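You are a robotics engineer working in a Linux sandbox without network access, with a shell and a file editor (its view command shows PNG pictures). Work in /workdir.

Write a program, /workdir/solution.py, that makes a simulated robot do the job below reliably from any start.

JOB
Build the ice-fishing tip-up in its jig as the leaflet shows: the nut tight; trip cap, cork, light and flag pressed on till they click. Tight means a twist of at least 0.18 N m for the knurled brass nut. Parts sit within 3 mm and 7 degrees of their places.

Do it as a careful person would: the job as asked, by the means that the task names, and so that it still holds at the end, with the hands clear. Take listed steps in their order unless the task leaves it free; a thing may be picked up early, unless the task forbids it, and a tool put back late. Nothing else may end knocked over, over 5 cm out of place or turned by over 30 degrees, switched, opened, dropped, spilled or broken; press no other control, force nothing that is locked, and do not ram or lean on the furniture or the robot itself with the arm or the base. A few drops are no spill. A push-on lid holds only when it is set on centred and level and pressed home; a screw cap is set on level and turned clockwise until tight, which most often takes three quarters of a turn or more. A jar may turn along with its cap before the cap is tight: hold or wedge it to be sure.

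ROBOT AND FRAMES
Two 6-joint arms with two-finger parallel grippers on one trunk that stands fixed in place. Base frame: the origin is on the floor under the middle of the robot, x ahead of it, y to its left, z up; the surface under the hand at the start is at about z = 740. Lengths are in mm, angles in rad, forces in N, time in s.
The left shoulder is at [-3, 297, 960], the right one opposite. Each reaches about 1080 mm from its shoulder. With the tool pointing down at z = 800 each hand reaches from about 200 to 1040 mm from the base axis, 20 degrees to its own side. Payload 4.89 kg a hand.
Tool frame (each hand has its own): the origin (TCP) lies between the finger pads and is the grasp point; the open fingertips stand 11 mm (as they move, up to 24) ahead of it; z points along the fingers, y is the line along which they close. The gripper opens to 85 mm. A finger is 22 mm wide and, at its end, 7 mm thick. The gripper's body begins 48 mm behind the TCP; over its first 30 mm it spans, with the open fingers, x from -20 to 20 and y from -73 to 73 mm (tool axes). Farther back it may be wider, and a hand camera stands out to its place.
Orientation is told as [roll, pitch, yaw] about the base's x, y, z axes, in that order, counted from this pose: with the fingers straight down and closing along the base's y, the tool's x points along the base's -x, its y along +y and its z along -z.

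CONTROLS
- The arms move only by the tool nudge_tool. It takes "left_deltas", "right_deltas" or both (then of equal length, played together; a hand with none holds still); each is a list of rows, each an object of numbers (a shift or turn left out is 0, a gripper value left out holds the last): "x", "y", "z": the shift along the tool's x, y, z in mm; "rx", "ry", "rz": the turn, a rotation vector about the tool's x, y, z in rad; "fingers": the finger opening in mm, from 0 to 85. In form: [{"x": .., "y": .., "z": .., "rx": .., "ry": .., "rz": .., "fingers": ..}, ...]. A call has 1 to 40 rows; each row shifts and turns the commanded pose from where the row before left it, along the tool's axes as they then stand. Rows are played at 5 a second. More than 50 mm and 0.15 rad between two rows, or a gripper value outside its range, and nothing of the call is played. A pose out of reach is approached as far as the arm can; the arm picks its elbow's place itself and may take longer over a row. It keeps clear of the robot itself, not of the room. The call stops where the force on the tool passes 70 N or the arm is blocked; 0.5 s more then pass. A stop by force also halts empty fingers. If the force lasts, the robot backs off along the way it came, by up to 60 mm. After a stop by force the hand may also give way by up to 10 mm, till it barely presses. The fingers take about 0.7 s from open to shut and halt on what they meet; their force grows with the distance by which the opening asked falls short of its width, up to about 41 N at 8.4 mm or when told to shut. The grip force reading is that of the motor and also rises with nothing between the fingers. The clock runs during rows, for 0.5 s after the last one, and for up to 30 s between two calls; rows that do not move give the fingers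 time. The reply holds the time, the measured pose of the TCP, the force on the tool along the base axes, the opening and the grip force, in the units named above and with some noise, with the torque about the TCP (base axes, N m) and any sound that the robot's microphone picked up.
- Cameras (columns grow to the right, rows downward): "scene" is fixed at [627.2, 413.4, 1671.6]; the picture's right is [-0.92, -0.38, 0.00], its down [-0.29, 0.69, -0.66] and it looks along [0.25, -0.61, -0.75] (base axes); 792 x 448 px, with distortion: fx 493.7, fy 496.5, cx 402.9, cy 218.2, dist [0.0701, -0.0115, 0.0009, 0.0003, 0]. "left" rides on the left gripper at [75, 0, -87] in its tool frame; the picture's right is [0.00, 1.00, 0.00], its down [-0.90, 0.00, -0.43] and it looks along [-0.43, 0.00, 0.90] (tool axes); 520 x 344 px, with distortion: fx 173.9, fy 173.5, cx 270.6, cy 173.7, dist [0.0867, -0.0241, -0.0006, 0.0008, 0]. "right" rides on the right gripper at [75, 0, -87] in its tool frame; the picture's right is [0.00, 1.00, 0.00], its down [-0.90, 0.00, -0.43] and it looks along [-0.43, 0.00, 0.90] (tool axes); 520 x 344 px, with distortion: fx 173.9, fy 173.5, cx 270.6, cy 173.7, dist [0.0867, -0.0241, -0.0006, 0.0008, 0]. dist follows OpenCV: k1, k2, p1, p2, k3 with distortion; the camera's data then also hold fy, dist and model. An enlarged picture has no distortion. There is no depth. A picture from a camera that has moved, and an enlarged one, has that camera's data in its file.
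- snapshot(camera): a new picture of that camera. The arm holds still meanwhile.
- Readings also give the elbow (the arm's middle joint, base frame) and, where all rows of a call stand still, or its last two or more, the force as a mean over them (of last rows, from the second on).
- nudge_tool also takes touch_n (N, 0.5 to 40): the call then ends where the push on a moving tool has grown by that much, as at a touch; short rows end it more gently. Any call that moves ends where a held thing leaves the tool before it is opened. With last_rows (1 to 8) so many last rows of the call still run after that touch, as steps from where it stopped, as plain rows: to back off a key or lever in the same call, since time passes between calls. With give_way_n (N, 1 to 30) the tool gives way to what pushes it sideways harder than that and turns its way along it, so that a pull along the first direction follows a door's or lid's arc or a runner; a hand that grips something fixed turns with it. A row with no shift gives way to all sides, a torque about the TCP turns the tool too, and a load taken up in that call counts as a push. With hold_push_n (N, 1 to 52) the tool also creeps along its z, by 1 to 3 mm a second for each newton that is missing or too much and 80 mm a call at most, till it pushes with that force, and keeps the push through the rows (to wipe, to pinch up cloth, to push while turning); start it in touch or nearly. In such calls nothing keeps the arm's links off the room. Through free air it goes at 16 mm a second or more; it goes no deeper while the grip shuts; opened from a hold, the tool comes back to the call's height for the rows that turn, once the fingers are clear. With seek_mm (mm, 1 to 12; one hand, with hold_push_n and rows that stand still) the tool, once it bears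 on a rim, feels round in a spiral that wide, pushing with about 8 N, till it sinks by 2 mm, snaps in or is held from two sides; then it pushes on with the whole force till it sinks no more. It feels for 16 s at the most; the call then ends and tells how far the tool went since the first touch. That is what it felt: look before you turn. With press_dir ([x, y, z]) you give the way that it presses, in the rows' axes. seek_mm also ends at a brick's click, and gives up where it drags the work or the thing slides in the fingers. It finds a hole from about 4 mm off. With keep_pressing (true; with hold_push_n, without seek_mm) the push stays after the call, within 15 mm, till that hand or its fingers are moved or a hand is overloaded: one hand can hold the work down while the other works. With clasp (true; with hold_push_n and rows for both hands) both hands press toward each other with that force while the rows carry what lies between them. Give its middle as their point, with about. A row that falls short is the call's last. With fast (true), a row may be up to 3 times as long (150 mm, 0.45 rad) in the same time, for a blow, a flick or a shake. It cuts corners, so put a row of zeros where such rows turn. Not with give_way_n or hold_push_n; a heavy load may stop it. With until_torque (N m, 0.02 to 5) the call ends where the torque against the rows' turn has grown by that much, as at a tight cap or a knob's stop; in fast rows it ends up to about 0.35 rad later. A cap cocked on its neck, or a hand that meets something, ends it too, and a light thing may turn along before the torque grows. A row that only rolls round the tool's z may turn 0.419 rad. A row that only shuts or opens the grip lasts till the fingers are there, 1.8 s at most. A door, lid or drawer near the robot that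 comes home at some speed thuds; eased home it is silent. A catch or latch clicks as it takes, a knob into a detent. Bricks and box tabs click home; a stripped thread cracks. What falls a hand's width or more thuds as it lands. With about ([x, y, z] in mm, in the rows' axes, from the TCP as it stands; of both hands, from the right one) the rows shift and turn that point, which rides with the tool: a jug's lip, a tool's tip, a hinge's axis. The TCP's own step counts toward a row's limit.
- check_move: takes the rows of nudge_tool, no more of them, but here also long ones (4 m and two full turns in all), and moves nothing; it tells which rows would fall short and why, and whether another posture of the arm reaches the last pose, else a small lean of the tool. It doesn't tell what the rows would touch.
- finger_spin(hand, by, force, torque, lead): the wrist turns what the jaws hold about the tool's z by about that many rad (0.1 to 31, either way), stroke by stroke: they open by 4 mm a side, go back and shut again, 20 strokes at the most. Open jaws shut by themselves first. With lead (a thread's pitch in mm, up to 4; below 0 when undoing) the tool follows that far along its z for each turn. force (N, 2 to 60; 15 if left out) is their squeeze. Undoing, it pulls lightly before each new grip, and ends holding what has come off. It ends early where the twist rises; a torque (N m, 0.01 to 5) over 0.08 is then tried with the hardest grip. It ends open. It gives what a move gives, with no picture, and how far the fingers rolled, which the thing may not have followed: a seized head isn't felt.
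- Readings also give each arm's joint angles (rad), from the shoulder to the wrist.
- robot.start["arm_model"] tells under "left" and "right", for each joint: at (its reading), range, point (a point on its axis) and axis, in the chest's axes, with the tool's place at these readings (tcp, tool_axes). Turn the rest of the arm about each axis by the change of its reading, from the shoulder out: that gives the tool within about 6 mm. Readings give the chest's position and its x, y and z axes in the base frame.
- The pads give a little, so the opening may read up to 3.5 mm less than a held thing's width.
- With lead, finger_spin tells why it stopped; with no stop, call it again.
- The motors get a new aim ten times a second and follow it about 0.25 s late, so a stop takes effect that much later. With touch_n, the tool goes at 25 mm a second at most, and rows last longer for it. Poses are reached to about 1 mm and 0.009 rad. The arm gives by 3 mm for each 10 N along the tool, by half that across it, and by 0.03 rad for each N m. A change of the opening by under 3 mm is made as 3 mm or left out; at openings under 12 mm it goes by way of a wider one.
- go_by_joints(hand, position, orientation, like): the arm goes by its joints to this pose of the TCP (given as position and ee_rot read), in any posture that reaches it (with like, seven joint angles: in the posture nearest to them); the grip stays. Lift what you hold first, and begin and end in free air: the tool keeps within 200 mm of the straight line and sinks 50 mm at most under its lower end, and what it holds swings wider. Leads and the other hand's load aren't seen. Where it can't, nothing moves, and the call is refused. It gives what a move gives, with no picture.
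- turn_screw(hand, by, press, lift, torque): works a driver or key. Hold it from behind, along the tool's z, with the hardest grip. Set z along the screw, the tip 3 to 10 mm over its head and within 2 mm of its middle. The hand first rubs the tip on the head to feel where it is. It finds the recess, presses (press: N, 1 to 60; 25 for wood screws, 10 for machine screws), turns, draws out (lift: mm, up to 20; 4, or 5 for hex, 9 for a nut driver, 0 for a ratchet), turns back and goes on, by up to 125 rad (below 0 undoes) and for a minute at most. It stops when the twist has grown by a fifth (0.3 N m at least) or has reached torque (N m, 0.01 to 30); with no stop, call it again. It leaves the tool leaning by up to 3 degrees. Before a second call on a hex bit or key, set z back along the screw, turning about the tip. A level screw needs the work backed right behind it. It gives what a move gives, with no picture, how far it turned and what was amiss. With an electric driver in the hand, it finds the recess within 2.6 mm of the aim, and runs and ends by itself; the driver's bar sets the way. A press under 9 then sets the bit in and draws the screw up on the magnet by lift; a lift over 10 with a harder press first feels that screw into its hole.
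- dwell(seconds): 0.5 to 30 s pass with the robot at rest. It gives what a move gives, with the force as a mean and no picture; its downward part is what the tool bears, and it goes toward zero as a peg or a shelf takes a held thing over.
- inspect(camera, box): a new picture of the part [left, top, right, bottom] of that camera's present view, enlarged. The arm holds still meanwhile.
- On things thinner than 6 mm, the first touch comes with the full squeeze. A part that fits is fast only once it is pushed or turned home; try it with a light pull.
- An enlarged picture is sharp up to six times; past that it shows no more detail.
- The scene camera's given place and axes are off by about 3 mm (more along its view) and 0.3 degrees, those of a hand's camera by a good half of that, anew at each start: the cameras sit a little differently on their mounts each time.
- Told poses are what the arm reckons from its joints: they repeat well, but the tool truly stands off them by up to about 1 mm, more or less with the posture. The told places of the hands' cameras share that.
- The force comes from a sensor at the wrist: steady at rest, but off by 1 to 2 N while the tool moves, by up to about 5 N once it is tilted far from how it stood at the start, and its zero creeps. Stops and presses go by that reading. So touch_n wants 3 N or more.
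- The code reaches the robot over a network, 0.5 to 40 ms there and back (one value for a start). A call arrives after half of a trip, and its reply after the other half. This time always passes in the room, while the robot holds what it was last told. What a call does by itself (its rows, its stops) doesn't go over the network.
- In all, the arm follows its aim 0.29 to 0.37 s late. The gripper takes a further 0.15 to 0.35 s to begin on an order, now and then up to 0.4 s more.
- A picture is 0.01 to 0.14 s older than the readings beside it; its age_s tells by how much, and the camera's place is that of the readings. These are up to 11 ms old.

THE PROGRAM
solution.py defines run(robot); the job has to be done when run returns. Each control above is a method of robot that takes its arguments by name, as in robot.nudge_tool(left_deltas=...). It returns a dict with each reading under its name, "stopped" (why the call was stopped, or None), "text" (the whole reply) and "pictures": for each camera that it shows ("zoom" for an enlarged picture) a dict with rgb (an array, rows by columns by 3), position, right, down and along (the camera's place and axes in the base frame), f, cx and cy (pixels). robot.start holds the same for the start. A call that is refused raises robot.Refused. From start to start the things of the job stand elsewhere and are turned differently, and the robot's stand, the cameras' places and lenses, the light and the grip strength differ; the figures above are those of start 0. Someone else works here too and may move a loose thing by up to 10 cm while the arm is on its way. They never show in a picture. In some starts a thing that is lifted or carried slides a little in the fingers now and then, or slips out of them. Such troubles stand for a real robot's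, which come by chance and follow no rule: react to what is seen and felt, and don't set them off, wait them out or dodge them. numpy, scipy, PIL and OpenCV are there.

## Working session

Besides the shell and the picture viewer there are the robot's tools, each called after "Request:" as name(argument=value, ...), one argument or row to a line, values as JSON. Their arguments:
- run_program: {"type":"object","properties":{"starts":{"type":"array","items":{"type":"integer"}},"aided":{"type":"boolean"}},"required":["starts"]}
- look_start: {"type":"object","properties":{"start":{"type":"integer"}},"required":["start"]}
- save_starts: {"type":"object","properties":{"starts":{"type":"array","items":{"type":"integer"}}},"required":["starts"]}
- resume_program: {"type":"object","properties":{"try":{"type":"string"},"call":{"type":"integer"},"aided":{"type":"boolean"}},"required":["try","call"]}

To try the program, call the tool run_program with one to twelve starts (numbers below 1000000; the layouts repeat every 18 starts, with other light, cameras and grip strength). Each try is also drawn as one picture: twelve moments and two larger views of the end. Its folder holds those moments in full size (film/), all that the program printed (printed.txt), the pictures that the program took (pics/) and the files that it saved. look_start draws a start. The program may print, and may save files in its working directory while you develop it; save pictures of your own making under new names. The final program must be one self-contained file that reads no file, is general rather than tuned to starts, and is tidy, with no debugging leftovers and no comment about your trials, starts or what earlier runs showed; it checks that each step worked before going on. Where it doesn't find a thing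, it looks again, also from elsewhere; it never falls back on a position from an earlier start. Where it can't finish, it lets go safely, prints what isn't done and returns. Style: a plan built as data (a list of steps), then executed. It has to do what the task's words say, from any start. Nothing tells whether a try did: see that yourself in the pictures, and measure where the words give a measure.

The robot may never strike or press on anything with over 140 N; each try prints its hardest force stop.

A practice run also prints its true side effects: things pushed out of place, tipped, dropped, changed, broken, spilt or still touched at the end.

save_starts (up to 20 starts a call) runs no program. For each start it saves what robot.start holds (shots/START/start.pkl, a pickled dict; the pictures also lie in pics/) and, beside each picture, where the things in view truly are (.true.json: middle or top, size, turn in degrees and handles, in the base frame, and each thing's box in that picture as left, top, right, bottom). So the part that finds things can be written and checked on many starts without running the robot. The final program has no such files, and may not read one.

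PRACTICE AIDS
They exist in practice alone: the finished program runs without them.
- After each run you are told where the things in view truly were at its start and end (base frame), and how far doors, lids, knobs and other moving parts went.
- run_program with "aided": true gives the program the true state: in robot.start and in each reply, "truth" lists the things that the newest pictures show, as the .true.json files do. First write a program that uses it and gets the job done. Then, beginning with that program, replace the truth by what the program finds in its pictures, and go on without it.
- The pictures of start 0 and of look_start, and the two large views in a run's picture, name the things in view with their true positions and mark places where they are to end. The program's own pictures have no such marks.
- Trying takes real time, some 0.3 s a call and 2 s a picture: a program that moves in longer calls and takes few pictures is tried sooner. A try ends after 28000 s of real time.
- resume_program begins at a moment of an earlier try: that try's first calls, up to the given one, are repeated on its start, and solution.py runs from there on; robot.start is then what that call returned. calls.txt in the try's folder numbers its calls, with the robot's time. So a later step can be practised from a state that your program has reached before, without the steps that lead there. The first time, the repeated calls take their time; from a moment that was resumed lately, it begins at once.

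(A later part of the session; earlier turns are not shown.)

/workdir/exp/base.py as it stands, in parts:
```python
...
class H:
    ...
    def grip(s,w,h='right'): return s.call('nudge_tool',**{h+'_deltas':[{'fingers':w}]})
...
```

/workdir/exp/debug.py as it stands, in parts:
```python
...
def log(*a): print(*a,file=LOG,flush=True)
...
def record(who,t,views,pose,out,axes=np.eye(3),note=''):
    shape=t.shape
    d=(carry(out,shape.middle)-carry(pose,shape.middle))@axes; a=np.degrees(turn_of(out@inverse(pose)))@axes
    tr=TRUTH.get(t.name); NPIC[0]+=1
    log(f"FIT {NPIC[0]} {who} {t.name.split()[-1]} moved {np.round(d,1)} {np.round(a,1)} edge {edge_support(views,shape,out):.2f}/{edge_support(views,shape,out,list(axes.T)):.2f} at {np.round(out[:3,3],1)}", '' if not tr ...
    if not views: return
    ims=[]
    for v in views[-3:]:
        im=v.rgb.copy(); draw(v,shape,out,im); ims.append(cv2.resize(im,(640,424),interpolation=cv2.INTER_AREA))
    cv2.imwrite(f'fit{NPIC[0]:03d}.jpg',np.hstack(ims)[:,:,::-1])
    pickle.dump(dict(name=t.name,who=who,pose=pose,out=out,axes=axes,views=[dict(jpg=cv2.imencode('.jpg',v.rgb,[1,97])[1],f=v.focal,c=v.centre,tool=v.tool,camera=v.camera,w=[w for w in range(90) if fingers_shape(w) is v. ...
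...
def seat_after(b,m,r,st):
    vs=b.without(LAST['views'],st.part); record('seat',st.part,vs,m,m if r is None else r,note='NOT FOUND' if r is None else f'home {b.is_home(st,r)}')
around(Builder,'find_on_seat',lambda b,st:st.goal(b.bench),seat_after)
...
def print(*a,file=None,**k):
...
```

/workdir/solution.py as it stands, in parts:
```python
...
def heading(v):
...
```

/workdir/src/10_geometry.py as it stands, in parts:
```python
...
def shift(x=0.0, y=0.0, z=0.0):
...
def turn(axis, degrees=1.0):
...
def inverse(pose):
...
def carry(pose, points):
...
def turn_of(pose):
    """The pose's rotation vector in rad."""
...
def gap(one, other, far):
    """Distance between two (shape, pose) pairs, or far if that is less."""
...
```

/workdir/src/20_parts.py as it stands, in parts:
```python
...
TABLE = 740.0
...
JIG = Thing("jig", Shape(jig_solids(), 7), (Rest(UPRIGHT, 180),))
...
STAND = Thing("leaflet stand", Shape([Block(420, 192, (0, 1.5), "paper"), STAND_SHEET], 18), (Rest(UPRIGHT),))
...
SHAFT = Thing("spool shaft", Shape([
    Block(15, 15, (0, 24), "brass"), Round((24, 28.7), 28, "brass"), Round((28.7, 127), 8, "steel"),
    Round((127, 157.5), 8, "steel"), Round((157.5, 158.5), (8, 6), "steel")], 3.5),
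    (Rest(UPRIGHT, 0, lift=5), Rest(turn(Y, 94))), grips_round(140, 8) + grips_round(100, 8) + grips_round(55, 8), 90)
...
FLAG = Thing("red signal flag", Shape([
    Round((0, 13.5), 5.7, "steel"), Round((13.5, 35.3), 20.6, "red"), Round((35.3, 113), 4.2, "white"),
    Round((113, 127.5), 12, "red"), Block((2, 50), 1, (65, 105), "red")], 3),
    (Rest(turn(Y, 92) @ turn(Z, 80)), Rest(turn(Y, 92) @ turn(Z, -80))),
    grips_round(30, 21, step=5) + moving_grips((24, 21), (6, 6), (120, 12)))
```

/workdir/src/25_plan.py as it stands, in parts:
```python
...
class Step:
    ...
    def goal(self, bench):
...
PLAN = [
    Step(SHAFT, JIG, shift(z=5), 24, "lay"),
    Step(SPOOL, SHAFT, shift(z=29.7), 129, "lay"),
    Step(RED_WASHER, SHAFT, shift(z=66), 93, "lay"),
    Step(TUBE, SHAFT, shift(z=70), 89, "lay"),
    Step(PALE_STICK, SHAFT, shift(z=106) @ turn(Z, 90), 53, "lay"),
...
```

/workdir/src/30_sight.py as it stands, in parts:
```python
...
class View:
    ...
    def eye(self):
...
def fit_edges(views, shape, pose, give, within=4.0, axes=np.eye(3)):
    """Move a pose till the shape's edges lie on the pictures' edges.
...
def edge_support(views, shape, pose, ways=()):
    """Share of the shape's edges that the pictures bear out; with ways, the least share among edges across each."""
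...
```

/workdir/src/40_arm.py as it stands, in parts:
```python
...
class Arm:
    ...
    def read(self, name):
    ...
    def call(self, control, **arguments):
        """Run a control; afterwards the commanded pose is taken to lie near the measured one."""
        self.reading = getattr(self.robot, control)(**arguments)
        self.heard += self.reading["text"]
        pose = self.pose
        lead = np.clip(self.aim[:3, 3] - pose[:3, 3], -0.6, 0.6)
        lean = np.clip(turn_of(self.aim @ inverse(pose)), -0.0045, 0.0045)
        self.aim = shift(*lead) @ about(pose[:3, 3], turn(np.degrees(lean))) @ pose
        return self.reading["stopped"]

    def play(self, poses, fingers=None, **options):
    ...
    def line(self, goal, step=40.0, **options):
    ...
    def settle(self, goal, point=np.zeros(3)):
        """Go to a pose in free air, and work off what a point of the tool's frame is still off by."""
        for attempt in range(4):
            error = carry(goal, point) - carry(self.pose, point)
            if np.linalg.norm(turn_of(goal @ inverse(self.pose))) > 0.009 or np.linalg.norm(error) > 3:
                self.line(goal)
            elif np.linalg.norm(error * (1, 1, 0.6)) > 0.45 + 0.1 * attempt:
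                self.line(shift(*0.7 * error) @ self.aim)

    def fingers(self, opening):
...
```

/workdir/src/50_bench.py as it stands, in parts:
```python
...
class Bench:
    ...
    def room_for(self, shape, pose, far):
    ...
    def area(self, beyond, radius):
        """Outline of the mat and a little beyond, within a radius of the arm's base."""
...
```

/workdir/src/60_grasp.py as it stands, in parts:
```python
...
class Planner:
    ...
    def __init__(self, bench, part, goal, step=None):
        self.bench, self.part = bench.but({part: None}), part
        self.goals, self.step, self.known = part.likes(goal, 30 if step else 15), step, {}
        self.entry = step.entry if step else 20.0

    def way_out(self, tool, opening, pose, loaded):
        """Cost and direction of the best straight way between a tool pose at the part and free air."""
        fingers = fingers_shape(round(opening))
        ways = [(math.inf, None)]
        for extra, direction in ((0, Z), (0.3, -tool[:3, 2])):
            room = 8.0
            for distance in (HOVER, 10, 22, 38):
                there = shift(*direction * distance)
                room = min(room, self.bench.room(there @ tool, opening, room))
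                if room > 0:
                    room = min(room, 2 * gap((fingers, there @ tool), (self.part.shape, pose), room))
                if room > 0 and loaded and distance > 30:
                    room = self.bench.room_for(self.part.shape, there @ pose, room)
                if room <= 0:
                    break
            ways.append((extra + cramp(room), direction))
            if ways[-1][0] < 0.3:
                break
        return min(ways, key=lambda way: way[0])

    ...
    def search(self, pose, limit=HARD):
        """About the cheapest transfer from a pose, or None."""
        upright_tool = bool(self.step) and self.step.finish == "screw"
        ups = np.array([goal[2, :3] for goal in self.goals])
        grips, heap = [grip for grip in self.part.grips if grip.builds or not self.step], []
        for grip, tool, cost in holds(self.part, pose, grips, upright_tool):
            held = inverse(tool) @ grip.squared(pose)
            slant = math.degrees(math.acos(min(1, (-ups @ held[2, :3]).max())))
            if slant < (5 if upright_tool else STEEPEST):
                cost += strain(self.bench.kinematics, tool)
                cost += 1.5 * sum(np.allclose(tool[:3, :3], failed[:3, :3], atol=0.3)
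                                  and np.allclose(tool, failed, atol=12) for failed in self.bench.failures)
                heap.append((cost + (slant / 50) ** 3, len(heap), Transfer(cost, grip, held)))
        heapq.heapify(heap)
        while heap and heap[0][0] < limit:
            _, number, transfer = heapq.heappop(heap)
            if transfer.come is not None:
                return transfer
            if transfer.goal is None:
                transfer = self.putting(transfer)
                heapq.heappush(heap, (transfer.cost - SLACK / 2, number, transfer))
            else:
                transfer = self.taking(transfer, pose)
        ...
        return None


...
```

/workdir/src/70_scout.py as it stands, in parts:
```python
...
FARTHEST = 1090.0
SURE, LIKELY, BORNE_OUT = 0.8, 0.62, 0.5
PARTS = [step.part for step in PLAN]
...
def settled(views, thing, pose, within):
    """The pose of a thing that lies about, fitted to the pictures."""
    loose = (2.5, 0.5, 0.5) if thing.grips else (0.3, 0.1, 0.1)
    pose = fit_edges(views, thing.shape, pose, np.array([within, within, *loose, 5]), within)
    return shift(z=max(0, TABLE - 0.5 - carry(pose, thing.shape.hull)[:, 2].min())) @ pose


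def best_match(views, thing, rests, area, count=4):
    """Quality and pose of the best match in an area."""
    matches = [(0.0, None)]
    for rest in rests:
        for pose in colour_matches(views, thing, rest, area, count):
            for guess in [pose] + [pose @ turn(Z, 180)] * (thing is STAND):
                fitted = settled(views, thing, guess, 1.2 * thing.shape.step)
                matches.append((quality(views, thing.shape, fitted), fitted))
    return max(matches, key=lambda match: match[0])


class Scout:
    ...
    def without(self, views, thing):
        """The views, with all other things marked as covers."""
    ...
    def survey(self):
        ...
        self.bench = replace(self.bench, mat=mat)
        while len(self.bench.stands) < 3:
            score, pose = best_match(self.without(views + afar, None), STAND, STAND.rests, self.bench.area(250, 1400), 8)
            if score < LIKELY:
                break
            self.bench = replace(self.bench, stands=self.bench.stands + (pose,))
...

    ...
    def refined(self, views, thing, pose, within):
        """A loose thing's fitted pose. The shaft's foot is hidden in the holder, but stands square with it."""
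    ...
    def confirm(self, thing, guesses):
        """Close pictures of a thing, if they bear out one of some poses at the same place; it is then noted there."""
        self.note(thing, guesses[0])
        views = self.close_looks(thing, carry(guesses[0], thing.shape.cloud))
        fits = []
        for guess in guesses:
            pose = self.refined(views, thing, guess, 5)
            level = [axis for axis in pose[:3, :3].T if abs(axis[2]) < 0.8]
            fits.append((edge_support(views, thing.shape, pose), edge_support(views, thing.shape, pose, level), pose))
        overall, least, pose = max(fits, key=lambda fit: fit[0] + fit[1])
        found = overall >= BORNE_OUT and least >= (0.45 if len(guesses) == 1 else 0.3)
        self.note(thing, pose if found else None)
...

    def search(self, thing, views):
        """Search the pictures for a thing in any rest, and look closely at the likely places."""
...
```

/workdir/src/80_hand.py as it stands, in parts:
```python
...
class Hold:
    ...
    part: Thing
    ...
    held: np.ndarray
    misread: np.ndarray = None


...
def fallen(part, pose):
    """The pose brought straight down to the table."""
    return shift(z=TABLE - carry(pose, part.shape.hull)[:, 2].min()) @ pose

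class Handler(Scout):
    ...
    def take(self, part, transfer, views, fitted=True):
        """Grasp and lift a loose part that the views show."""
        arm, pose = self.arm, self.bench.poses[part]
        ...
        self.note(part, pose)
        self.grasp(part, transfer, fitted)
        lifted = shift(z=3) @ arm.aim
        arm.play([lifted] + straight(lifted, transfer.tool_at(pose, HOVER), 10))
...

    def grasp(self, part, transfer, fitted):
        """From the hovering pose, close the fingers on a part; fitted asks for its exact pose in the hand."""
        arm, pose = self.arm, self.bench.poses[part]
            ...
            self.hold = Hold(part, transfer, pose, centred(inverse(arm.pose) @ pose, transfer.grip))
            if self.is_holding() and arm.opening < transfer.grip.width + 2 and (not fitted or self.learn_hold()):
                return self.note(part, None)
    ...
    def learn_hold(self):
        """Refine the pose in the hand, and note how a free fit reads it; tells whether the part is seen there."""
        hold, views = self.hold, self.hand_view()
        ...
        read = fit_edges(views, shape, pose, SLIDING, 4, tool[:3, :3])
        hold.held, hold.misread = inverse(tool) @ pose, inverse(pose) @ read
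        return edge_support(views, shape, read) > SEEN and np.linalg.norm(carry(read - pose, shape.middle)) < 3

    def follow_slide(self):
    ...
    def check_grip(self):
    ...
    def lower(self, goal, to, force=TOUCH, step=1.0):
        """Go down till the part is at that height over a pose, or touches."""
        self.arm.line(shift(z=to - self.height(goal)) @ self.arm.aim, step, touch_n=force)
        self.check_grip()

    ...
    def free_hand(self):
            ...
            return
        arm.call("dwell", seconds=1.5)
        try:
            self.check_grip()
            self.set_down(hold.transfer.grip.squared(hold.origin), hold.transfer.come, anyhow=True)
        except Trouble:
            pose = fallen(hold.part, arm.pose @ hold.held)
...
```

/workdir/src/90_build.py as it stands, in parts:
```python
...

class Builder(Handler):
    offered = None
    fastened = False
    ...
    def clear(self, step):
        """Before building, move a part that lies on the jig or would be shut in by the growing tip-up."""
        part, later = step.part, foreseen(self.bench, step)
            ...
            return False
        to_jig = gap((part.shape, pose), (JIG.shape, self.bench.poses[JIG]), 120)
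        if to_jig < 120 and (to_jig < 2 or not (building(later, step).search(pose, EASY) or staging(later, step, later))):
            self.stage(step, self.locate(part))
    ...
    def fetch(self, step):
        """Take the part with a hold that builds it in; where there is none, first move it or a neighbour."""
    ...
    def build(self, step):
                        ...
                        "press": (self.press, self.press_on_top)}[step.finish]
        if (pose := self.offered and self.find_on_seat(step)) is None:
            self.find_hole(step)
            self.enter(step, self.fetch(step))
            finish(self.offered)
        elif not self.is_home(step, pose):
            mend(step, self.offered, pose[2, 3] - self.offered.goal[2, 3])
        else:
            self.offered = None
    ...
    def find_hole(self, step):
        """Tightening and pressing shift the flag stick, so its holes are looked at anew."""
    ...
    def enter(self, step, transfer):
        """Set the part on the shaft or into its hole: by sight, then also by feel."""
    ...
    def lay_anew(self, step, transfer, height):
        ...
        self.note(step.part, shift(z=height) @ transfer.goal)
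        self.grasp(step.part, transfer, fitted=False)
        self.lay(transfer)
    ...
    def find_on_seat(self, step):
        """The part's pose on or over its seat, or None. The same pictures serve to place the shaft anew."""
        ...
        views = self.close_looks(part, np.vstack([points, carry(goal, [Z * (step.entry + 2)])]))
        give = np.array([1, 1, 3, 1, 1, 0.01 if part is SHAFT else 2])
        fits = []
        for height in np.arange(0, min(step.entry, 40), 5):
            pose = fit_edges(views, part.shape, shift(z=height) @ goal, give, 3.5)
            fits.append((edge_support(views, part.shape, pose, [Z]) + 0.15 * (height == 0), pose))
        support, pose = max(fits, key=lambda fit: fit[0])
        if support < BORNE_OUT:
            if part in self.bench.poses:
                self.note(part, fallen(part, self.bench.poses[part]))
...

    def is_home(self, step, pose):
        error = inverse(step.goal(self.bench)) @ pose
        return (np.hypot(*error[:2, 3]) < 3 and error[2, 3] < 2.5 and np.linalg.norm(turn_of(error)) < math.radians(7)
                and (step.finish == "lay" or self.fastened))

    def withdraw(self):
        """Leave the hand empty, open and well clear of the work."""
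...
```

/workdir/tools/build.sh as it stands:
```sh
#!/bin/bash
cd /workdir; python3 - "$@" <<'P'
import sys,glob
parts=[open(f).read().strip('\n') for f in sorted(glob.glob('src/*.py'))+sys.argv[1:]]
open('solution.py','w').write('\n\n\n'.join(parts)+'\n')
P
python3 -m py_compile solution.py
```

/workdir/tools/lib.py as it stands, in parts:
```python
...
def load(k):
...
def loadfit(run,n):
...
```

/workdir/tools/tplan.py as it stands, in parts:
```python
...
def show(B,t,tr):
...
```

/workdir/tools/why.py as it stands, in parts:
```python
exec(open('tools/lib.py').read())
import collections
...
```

```bash
cd /workdir && grep -H "FIT [0-9]* slide" runs/01[345]*/log.txt | python -c "
import sys,re
n=0
for l in sys.stdin:
    m=re.search(r'moved \[(.*?)\] \[(.*?)\]',l); d=[float(v) for v in m[1].split()]; a=[float(v) for v in m[2].split()]; n+=1
    if max(map(abs,d))>1.3 or max(map(abs,a))>1.5: print(l[5:].replace('/log.txt','').rstrip()[:170])
print(n)
"; grep -H "left the tool" runs/01[345]*/log.txt | cut -c1-130; grep -h "lower \[" runs/015*/log.txt | awk '{print $NF}' | wc -l;  grep -H -A1 "heard: snap" runs/015*/log.txt | grep lower | cut -c6-140 | sed 's/.log.txt//; s/from.*height//' | tr -s ' ' | paste - - - -
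```

```text
014_start0:FIT 7 slide shaft moved [-0.1  0.2  1.9] [-0.2  0.2  0. ] edge 0.88/0.70 at [ 890.2 -233.2  777.5] err [-0.2  0.5 -1.3]
014_start0:FIT 32 slide stick moved [ 1.8 -0.   2.5] [-0.  -3.2 -0.1] edge 0.72/0.60 at [ 887.6 -234.5  903. ] err [-1.9  0.5  0.8]
014_start1:FIT 7 slide shaft moved [-1.6 -0.   3. ] [0.1 1.  0. ] edge 0.88/0.77 at [ 890.  -234.4  775.6] err [ 2.1  0.4 -3.2]
014_start1:FIT 45 slide nut moved [-0.2 -0.   0.1] [-0.   1.7  0. ] edge 0.91/0.87 at [ 890.6 -233.5  914.8] err [ 1.6  1.5 -2.3]
014_start12:FIT 11 slide shaft moved [-1.3 -0.1  2.3] [-0.   0.8  0. ] edge 0.84/0.79 at [ 891.5 -234.5  777.4] err [ 1.8 -0.4 -2.4]
014_start12:FIT 68 slide light moved [ 0.7 -0.1  1.6] [ 0.1 -0.1 -0. ] edge 0.79/0.70 at [ 995.3 -234.3  881.4] err [-0.1 -0.6 -0.1]
014_start7:FIT 6 slide shaft moved [-1.3  0.1  2.9] [ 0.1  1.3 -0. ] edge 0.81/0.46 at [ 796.  -174.9  777. ] err [ 3.9 -1.  -1.8]
014_start7:FIT 34 slide stick moved [ 1.6 -0.1 -0.4] [-0.  -0.9 -0.1] edge 0.80/0.75 at [ 795.5 -174.8  907.1] err [-0.6 -1.9  0.9]
015_start0:FIT 14 slide washer moved [-0.5  0.1 -2.9] [-0.  -0.5 -0. ] edge 0.96/0.89 at [ 889.5 -237.   920.3] err [-0.5  1.  -0.8]
015_start0:FIT 52 slide cork moved [ 2.4 -0.  -2.2] [ 0. -0.  0.] edge 0.96/0.88 at [ 950.9 -234.7  887.5] err [ 0.  -0.2 -0.6]
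015_start10:FIT 6 slide shaft moved [-0.8 -0.   1.6] [0.1 0.6 0. ] edge 0.86/0.75 at [ 890.2 -233.6  778.2] err [ 1.7 -0.3 -2.5]
015_start14:FIT 7 slide shaft moved [-1.3  0.1  2.6] [-0.1  1.   0. ] edge 0.84/0.81 at [ 891.9 -334.   777.1] err [ 2.5 -0.8 -1.7]
015_start14:FIT 34 slide stick moved [-0.2  0.   3.3] [ 0.   2.3 -0.1] edge 0.72/0.45 at [ 889.9 -335.1  904.9] err [1.3 0.9 1.7]
015_start14:FIT 39 slide washer moved [-1.5 -0.   0.5] [-0.  0.  0.] edge 0.81/0.74 at [ 893.9 -335.8  916.9] err [ 3.9 -0.7 -1.2]
015_start2:FIT 6 slide shaft moved [-0.8 -0.   1.6] [0.1 0.6 0. ] edge 0.88/0.79 at [ 891.1 -234.9  778.4] err [ 2.5 -0.5 -3.4]
015_start2:FIT 21 slide tube moved [-0.3 -0.   0.2] [0.  1.6 0. ] edge 0.83/0.66 at [ 889.3 -234.3  917.1] err [ 0.6 -0.2 -0. ]
015_start2:FIT 48 slide cap moved [-1.  -0.1  2.3] [-0.   0.8 -0. ] edge 0.74/0.72 at [ 891.6 -234.8  913.6] err [ 0.7  0.2 -1.5]
015_start3:FIT 7 slide shaft moved [-1.   0.   1.7] [-0.1  0.4  0. ] edge 0.85/0.65 at [ 890.4 -236.   778.2] err [ 2.1  0.1 -3.6]
015_start3:FIT 36 slide stick moved [ 0.1 -0.2  2.3] [-0.   1.   0.1] edge 0.78/0.74 at [ 889.5 -235.5  905.9] err [-0.5 -0.4 -0.2]
015_start3:FIT 46 slide nut moved [-0.4 -0.1  0.5] [ 0.   1.7 -0. ] edge 0.92/0.86 at [ 890.8 -236.2  915.2] err [ 0.8 -0.2 -1.9]
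015_start4:FIT 86 slide flag moved [ 0.1  0.1 -0.2] [ 0.  -1.9 -0. ] edge 0.91/0.87 at [ 785.9 -284.8  882.1] err [ 0.7 -0.5  0. ]
015_start6:FIT 6 slide shaft moved [-1.4  0.1  1.4] [-0.1  1.1  0. ] edge 0.82/0.46 at [ 890.5 -236.4  778.6] err [ 1.5 -1.7 -0.2]
015_start7:FIT 6 slide shaft moved [-0.9 -0.1  2.2] [ 0.2  0.7 -0. ] edge 0.76/0.59 at [ 797.2 -173.3  777.9] err [ 1.6 -0.6  0.1]
134
runs/014_start0/log.txt:  251  n18  t=511 p=[971.5, -385.9, 833.0] F=[-0.8, -0.6, 0.5] w=0.0 stopped in row 1: the held thing left
runs/014_start1/log.txt:  49  n20  t=116 p=[840.8, -356.4, 923.6] F=[-0.2, 0.1, -0.9] w=22.3 stopped in row 4: the held thing left
runs/014_start12/log.txt:  56  n7  t=131 p=[843.3, -315.0, 807.7] F=[0.2, 0.2, 0.4] w=0.0 stopped in row 5: the held thing left th
runs/015_start4/log.txt:  79  n7  t=166 p=[780.3, -445.2, 823.8] F=[0.3, 0.4, -1.7] w=46.9 stopped in row 7: the held thing left t
runs/015_start4/log.txt:  256  n7  t=550 p=[809.2, -468.8, 824.1] F=[1.1, 0.7, -0.9] w=0.0 stopped in row 7: the held thing left t
runs/015_start4/log.txt:  361  n1  t=896 p=[890.4, -286.2, 927.4] F=[0.8, 0.5, -0.3] w=35.6 stopped in row 1: the held thing left 
247
015_start0- lower [-21.4 14. ] -0.9	015_start0- lower [-15.7 14. ] -0.7	015_start10- lower [-20.7 14. ] -0.9	015_start10- lower [-29.5 22. ] -0.9
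015_start10- lower [-12.5 14. ] -0.6	015_start10- lower [-16.3 14. ] 0.3	015_start14- lower [-21.2 14. ] -1.4	015_start14- lower [-16.4 14. ] -0.1
015_start2- lower [-20.6 14. ] -2.0	015_start2- lower [-33.2 22. ] -5.0	015_start2- lower [-13.7 14. ] -1.1	015_start2- lower [-28.9 22. ] -0.7
015_start3- lower [-22.1 14. ] -1.8	015_start3- lower [-15.1 14. ] -1.3	015_start3- lower [-16.2 14. ] -0.8	015_start3- lower [-29.5 22. ] -1.3
015_start4- lower [-15.7 14. ] 0.3	015_start4- lower [-15.2 14. ] -0.3	015_start4- lower [-20.2 14. ] 0.6	015_start6- lower [-21.8 14. ] -1.0
015_start6- lower [-13. 14.] -0.7	015_start6- lower [-29.2 22. ] -0.8	015_start7- lower [-21.4 14. ] -1.0	015_start7- lower [-28.7 22. ] -4.7
015_start7- lower [-12.1 14. ] -0.7	015_start7- lower [-16. 14.] -0.3		
```

```bash
cd /workdir && python -c "
import cv2,numpy as np
a=[cv2.imread('runs/015_start3/fit%03d.jpg'%i) for i in (50,53,56,57)]
cv2.imwrite('/tmp/v.png',np.vstack([np.hstack(a[:2]),np.hstack(a[2:])]))"; grep -E "FIT 5[67] " runs/015_start3/log.txt | cut -c1-200
```

```text
FIT 56 learn cap moved [ 0. -0.  0.] [-0. -0. -0.] edge 0.50/0.43 at [ 795.7 -246.3  739.7] err [-0.3 -0.2 -0.4] misread [ 0.4 -0.   0.4] True
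FIT 57 slide cap moved [-1.1 -0.1  0.8] [ 0.1  0.3 -0.1] edge 0.94/0.66 at [ 890.6 -234.6  914.9] err [ 0.5 -0.6 -2.2] 
```

View /tmp/v.png

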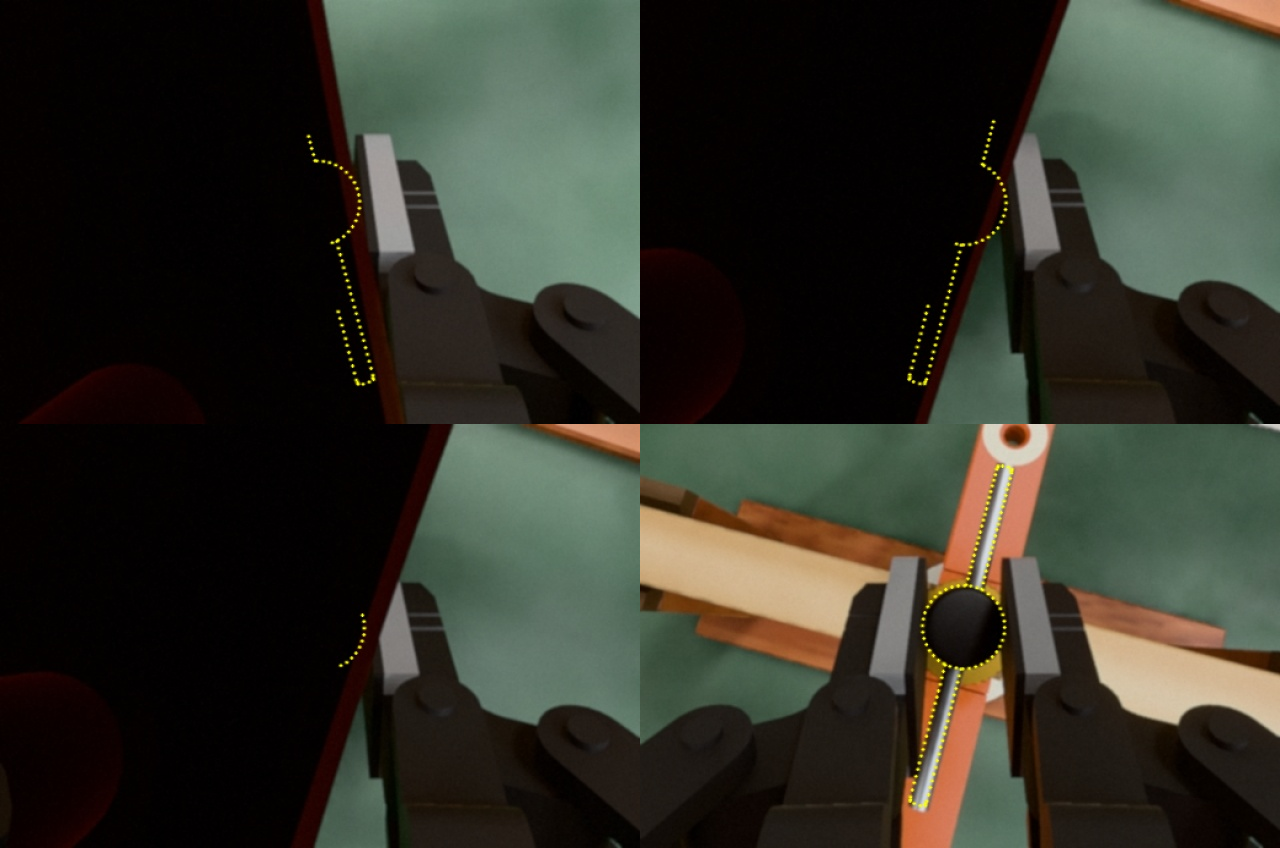

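```bash
cd /workdir && cat > tools/ed.py <<'E'
def sub(f,a,b):
    import glob
    f=glob.glob('/workdir/src/'+f+'*')[0] if not f.endswith('.py') else f
    s=open(f).read(); assert s.count(a)==1,(f,a,s.count(a)); open(f,'w').write(s.replace(a,b))
E
python - <<'E'
exec(open('tools/ed.py').read())
# leaning with a link counts as a stop
sub('40','''        """Run a control; afterwards the commanded pose is taken to lie near the measured one."""''',
'''        """Run a control and tell why it was stopped; afterwards the commanded pose is taken to lie near the measured one."""''')
sub('40','''        return self.reading["stopped"]
''','''        return self.reading["stopped"] or ("a link touches something" if "leant on" in self.reading["text"] else None)
''')
sub('40','''                self.line(goal)
            elif np.linalg.norm(error * (1, 1, 0.6)) > 0.45 + 0.1 * attempt:
                self.line(shift(*0.7 * error) @ self.aim)
''','''                aim = goal
            elif np.linalg.norm(error * (1, 1, 0.6)) > 0.45 + 0.1 * attempt:
                aim = shift(*0.7 * error) @ self.aim
            else:
                return
            if self.line(aim):
                return
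''')
# stands
sub('70','''        while len(self.bench.stands) < 3:
            score, pose = best_match(self.without(views + afar, None), STAND, STAND.rests, self.bench.area(250, 1400), 8)
            if score < LIKELY:
''','''        for enough in (LIKELY, LIKELY, CERTAIN):
            score, pose = best_match(self.without(views + afar, None), STAND, STAND.rests, self.bench.area(250, 1400), 8)
            if score < enough:
''')
sub('70','SURE, LIKELY, BORNE_OUT = 0.8, 0.62, 0.5','CERTAIN, SURE, LIKELY, BORNE_OUT = 1.02, 0.8, 0.62, 0.5')
# free fit
sub('70','''    loose = (2.5, 0.5, 0.5) if thing.grips else (0.3, 0.1, 0.1)
    pose = fit_edges(views, thing.shape, pose, np.array([within, within, *loose, 5]), within)
    return shift(z=max(0, TABLE - 0.5 - carry(pose, thing.shape.hull)[:, 2].min())) @ pose
''','''    loose = (2.5, 0.5, 0.5) if thing.grips else (0.3, 0.1, 0.1)
    fitted = fit_edges(views, thing.shape, pose, np.array([within, within, *loose, 5]), within)
    floor = min(TABLE - 0.5, underside(thing, pose))
    return shift(z=max(0, floor - underside(thing, fitted))) @ fitted


def underside(thing, pose):
    return carry(pose, thing.shape.hull)[:, 2].min()


def borne_out(views, thing, pose):
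    """Edge support overall, and the least across any of the thing's level axes."""
    level = [axis for axis in pose[:3, :3].T if abs(axis[2]) < 0.8]
    return edge_support(views, thing.shape, pose), edge_support(views, thing.shape, pose, level)
''')
sub('70','''        """Close pictures of a thing, if they bear out one of some poses at the same place; it is then noted there."""''',
'''        """Close pictures of a thing, if they bear out one of some poses at the same place; it is then noted there.

        A thing that fits none of them well may be propped up on something, or hang over an edge.
        """''')
sub('70','''        fits = []
        for guess in guesses:
            pose = self.refined(views, thing, guess, 5)
            level = [axis for axis in pose[:3, :3].T if abs(axis[2]) < 0.8]
            fits.append((edge_support(views, thing.shape, pose), edge_support(views, thing.shape, pose, level), pose))
        overall, least, pose = max(fits, key=lambda fit: fit[0] + fit[1])
''','''        poses = [self.refined(views, thing, guess, 5) for guess in guesses]
        fits = [(borne_out(views, thing, pose), pose) for pose in poses]
        if max(sum(support) for support, _ in fits) < 1.25 and len(views) > 1:
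            poses = [fit_edges(views, thing.shape, pose, np.full(6, 8.0), within) for pose in poses for within in (6, 12)]
            fits += [(np.array(borne_out(views, thing, pose)) - 0.12, pose) for pose in poses]
        (overall, least), pose = max(fits, key=lambda fit: sum(fit[0]))
''')
sub('80','''    return shift(z=TABLE - carry(pose, part.shape.hull)[:, 2].min()) @ pose''','''    return shift(z=TABLE - underside(part, pose)) @ pose''')
# learning the hold no longer refuses a grasp
sub('80','''        self.grasp(part, transfer, fitted)
        lifted''','''        self.grasp(part, transfer)
        if fitted:
            self.learn_hold()
        lifted''')
sub('80','''        """Grasp and lift a loose part that the views show."""''','''        """Grasp and lift a loose part that the views show; fitted asks for its exact pose in the hand."""''')
sub('80','''    def grasp(self, part, transfer, fitted):
        """From the hovering pose, close the fingers on a part; fitted asks for its exact pose in the hand."""''','''    def grasp(self, part, transfer):
        """From the hovering pose, close the fingers on a part."""''')
sub('80',''' and arm.opening < transfer.grip.width + 2 and (not fitted or self.learn_hold()):''',''' and arm.opening < transfer.grip.width + 2:''')
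sub('90','''self.grasp(step.part, transfer, fitted=False)''','''self.grasp(step.part, transfer)''')
sub('80','''and note how a free fit reads it; tells whether the part is seen there."""''','''and note how a free fit reads it, if the part is well seen there."""''')
sub('80','''        hold.held, hold.misread = inverse(tool) @ pose, inverse(pose) @ read
        return edge_support(views, shape, read) > SEEN and np.linalg.norm(carry(read - pose, shape.middle)) < 3
''','''        if edge_support(views, shape, read) > BORNE_OUT and np.linalg.norm(carry(read - pose, shape.middle)) < 4.5:
            hold.held, hold.misread = inverse(tool) @ pose, inverse(pose) @ read
''')
sub('80','''    misread: np.ndarray = None''','''    misread: np.ndarray = field(default_factory=lambda: np.eye(4))''')
sub('80','''        """Go down till the part is at that height over a pose, or touches."""
''','''        """Go down till the part is at that height over a pose, or touches."""
        self.check_grip()
''')
sub('80','''        arm.call("dwell", seconds=1.5)
        try:
''','''        arm.call("dwell", seconds=1.5)
        if arm.opening > 2:
            hold.transfer = replace(hold.transfer, grip=replace(hold.transfer.grip, width=arm.opening))
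        try:
''')
# only straight up out of a socket
sub('60','''        for extra, direction in ((0, Z), (0.3, -tool[:3, 2])):
''','''        for extra, direction in [(0, Z)] + [(0.3, -tool[:3, 2])] * (not (loaded and self.socketed)):
''')
sub('60','''        self.entry = step.entry if step else 20.0
''','''        self.entry, self.socketed = step.entry if step else 20.0, False
''')
sub('60','''        ups = np.array([goal[2, :3] for goal in self.goals])
''','''        self.socketed = pose[2, 2] > 0.9 and self.bench.room_for(self.part.shape, pose, 1) < -2.5
        ups = np.array([goal[2, :3] for goal in self.goals])
''')
# clearing
sub('90','''        to_jig = gap((part.shape, pose), (JIG.shape, self.bench.poses[JIG]), 120)
        if to_jig < 120 and (to_jig < 2 or not''','''        site = [JIG] + PARTS[:PARTS.index(part)]
        apart = min(gap((part.shape, pose), (thing.shape, fallen(thing, later.poses[thing])), 120) for thing in site)
        if apart < 120 and (apart < 10 or not''')
sub('90','''move a part that lies on the jig or would be shut in by the growing tip-up."""''','''move a part that lies on the jig, or would be roofed or shut in by the growing tip-up."""''')
# seat check
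sub('90','''        if (pose := self.offered and self.find_on_seat(step)) is None:
            self.find_hole(step)
            self.enter(step, self.fetch(step))
            finish(self.offered)
        elif not self.is_home(step, pose):
            mend(step, self.offered, pose[2, 3] - self.offered.goal[2, 3])
''','''        pose = self.offered and self.find_on_seat(step)
        error = None if pose is None else inverse(step.goal(self.bench)) @ pose
        if pose is None or is_askew(error) and step.entry < HOVER:
            self.find_hole(step)
            self.enter(step, self.fetch(step))
            finish(self.offered)
        elif is_askew(error) or error[2, 3] > 2.5 or not (step.finish == "lay" or self.fastened):
            mend(step, self.offered, pose[2, 3] - self.offered.goal[2, 3])
''')
sub('90','''    def is_home(self, step, pose):
        error = inverse(step.goal(self.bench)) @ pose
        return (np.hypot(*error[:2, 3]) < 3 and error[2, 3] < 2.5 and np.linalg.norm(turn_of(error)) < math.radians(7)
                and (step.finish == "lay" or self.fastened))

''','')
sub('90','''class Builder(Handler):
''','''def is_askew(error):
    return np.hypot(*error[:2, 3]) > 3 or np.linalg.norm(turn_of(error)) > math.radians(6)


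def seat_fit(views, step, goal):
    """Edge support and pose of a part that sits on or over its seat, however high and however turned."""
    part = step.part
    give = np.array([1, 1, 3, 1, 1, 0.01 if part is SHAFT or not part.period else 2])

    def fit(height, yaw, ways):
        pose = fit_edges(views, part.shape, shift(z=height) @ goal @ turn(Z, yaw), give, 3.5)
        return edge_support(views, part.shape, pose, ways), pose, height, yaw

    best = max((fit(height, 0, [Z]) for height in range(0, min(step.entry, 40), 5)), key=lambda f: f[0] + 0.15 * (f[2] == 0))
    if step.finish == "press" and part.period:
        yaw = max((fit(best[2], yaw, []) for yaw in range(0, int(part.period), 9)), key=lambda f: f[0] + 0.05 * (f[3] == 0))[3]
        best = fit(best[2], yaw, [Z])
    return best[:2]


class Builder(Handler):
''')
sub('90','''        give = np.array([1, 1, 3, 1, 1, 0.01 if part is SHAFT else 2])
        fits = []
        for height in np.arange(0, min(step.entry, 40), 5):
            pose = fit_edges(views, part.shape, shift(z=height) @ goal, give, 3.5)
            fits.append((edge_support(views, part.shape, pose, [Z]) + 0.15 * (height == 0), pose))
        support, pose = max(fits, key=lambda fit: fit[0])
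        if support < BORNE_OUT:
''','''        support, pose = seat_fit(views, step, goal)
        if support < (SEEN if pose[2, 3] < goal[2, 3] + 2.5 else BORNE_OUT):
''')
sub('/workdir/exp/debug.py','''f'home {b.is_home(st,r)}')''','''f'askew {is_askew(inverse(m)@r)} fastened {b.fastened}')''')
E
cat > /tmp/t.py <<'E'
exec(open('tools/lib.py').read())
import re
for run in sorted(glob.glob('runs/015*')):
    for l in open(run+'/log.txt'):
        if m:=re.match(r'FIT (\d+) seat (cap|flag)',l):
            F=loadfit(run[5:],int(m[1])); st=PLAN[PARTS.index(F['thing'])]; t=time.time()
            s,p=seat_fit(F['views'],st,F['pose']); e=inverse(F['pose'])@p
            print(run[9:],m[1],m[2],'%.2f'%s,np.round(e[:3,3],1),np.round(np.degrees(turn_of(e)),1),'%.0fs'%(time.time()-t))
F=loadfit('015_start0',79); vs=F['views']
for w in (6,12): print(borne_out(vs,FLAG,fit_edges(vs,FLAG.shape,F['out'],np.full(6,8.),w)))
E
python /tmp/t.py
```

```text
start0 47 cap 0.86 [-0.2  0.5 -1.1] [-0.2  0.  -1. ] 1s
start10 47 cap 0.88 [ 0.   0.1 -0.7] [-0.2 -0.1 -0.1] 2s
start10 76 flag 0.79 [ 0.8 -0.4 -0. ] [-0.4  0.1  0.1] 4s
start14 52 cap 0.57 [-0.4  0.1  1. ] [-0.2  0.1  1. ] 2s
start2 49 cap 0.88 [-0.2  0.1 -0.8] [-0.2  0.1  2.7] 2s
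start2 67 flag 0.65 [ 0.9 -0.8 -0. ] [-0.3  0.2  2.3] 4s
start3 58 cap 0.82 [ 0.8  0.1 -0. ] [-0.5 -0.2 -0.1] 1s
start3 78 flag 0.69 [ 0.9  0.1 -0.2] [-1.5  0.4  1.2] 4s
start4 65 cap 0.89 [ 0.  -0.1 -0.1] [ -0.1  -0.  116.2] 1s
start4 66 cap 0.85 [-0.  -0.  -0.4] [ -0.3   0.1 116.2] 1s
start4 88 flag 0.59 [ 0.6 -0.  -0.2] [-0.9  0.   0.6] 4s
start6 90 cap 0.89 [-0.1  0.2 -0.9] [ 0.1 -0.4 -0. ] 2s
start6 111 flag 0.71 [ 1.2 -0.1 -0.7] [0.7 0.1 0.1] 4s
start7 51 cap 0.67 [ 0.3 -0.2 -1. ] [-0.3  0.1 -0.1] 1s
start7 73 flag 0.60 [0.4 0.1 0.1] [0.2 0.1 0.3] 4s
(0.8456636170169514, 0.7653148582113529)
(0.8470790262534843, 0.7666651488511133)
```

```bash
cd /workdir && python - <<'E'
exec(open('tools/ed.py').read())
sub('/workdir/exp/debug.py','''f"err {np.round(carry(out,shape.middle)-tr['centre'],1)}",note)''','''f"err {np.round(carry(out,shape.middle)-tr['centre'],1)}"+(f" yaw {heading(out[:3,0]):.1f}/{tr.get('turn_deg',tr.get('turn'))}" if who in('seat','hole') and t.period else ''),note)''')
import json
print(json.load(open('/workdir/shots/0/pics/000_scene.true.json'))['things'][0])
E
bash tools/build.sh exp/debug.py; python -c "import ast;ast.parse(open('solution.py').read())"; python -m pyflakes solution.py 2>&1 | head
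```

```text
{'name': 'spool shaft', 'centre': [910.0, -460.0, 824.0], 'size': [28.0, 28.0, 159.0], 'yaw': -90.0, 'tilt': 0, 'foot_top_z': [745.0, 904.0], 'box': [423, 140, 434, 187]}
python3.13: No module named pyflakes
```

```bash
cd /workdir && sed -i "s/tr.get('turn_deg',tr.get('turn'))/tr.get('yaw')/" exp/debug.py && bash tools/build.sh exp/debug.py && python -c "import solution"; rm -f log.txt
```

```text
(no output)
```

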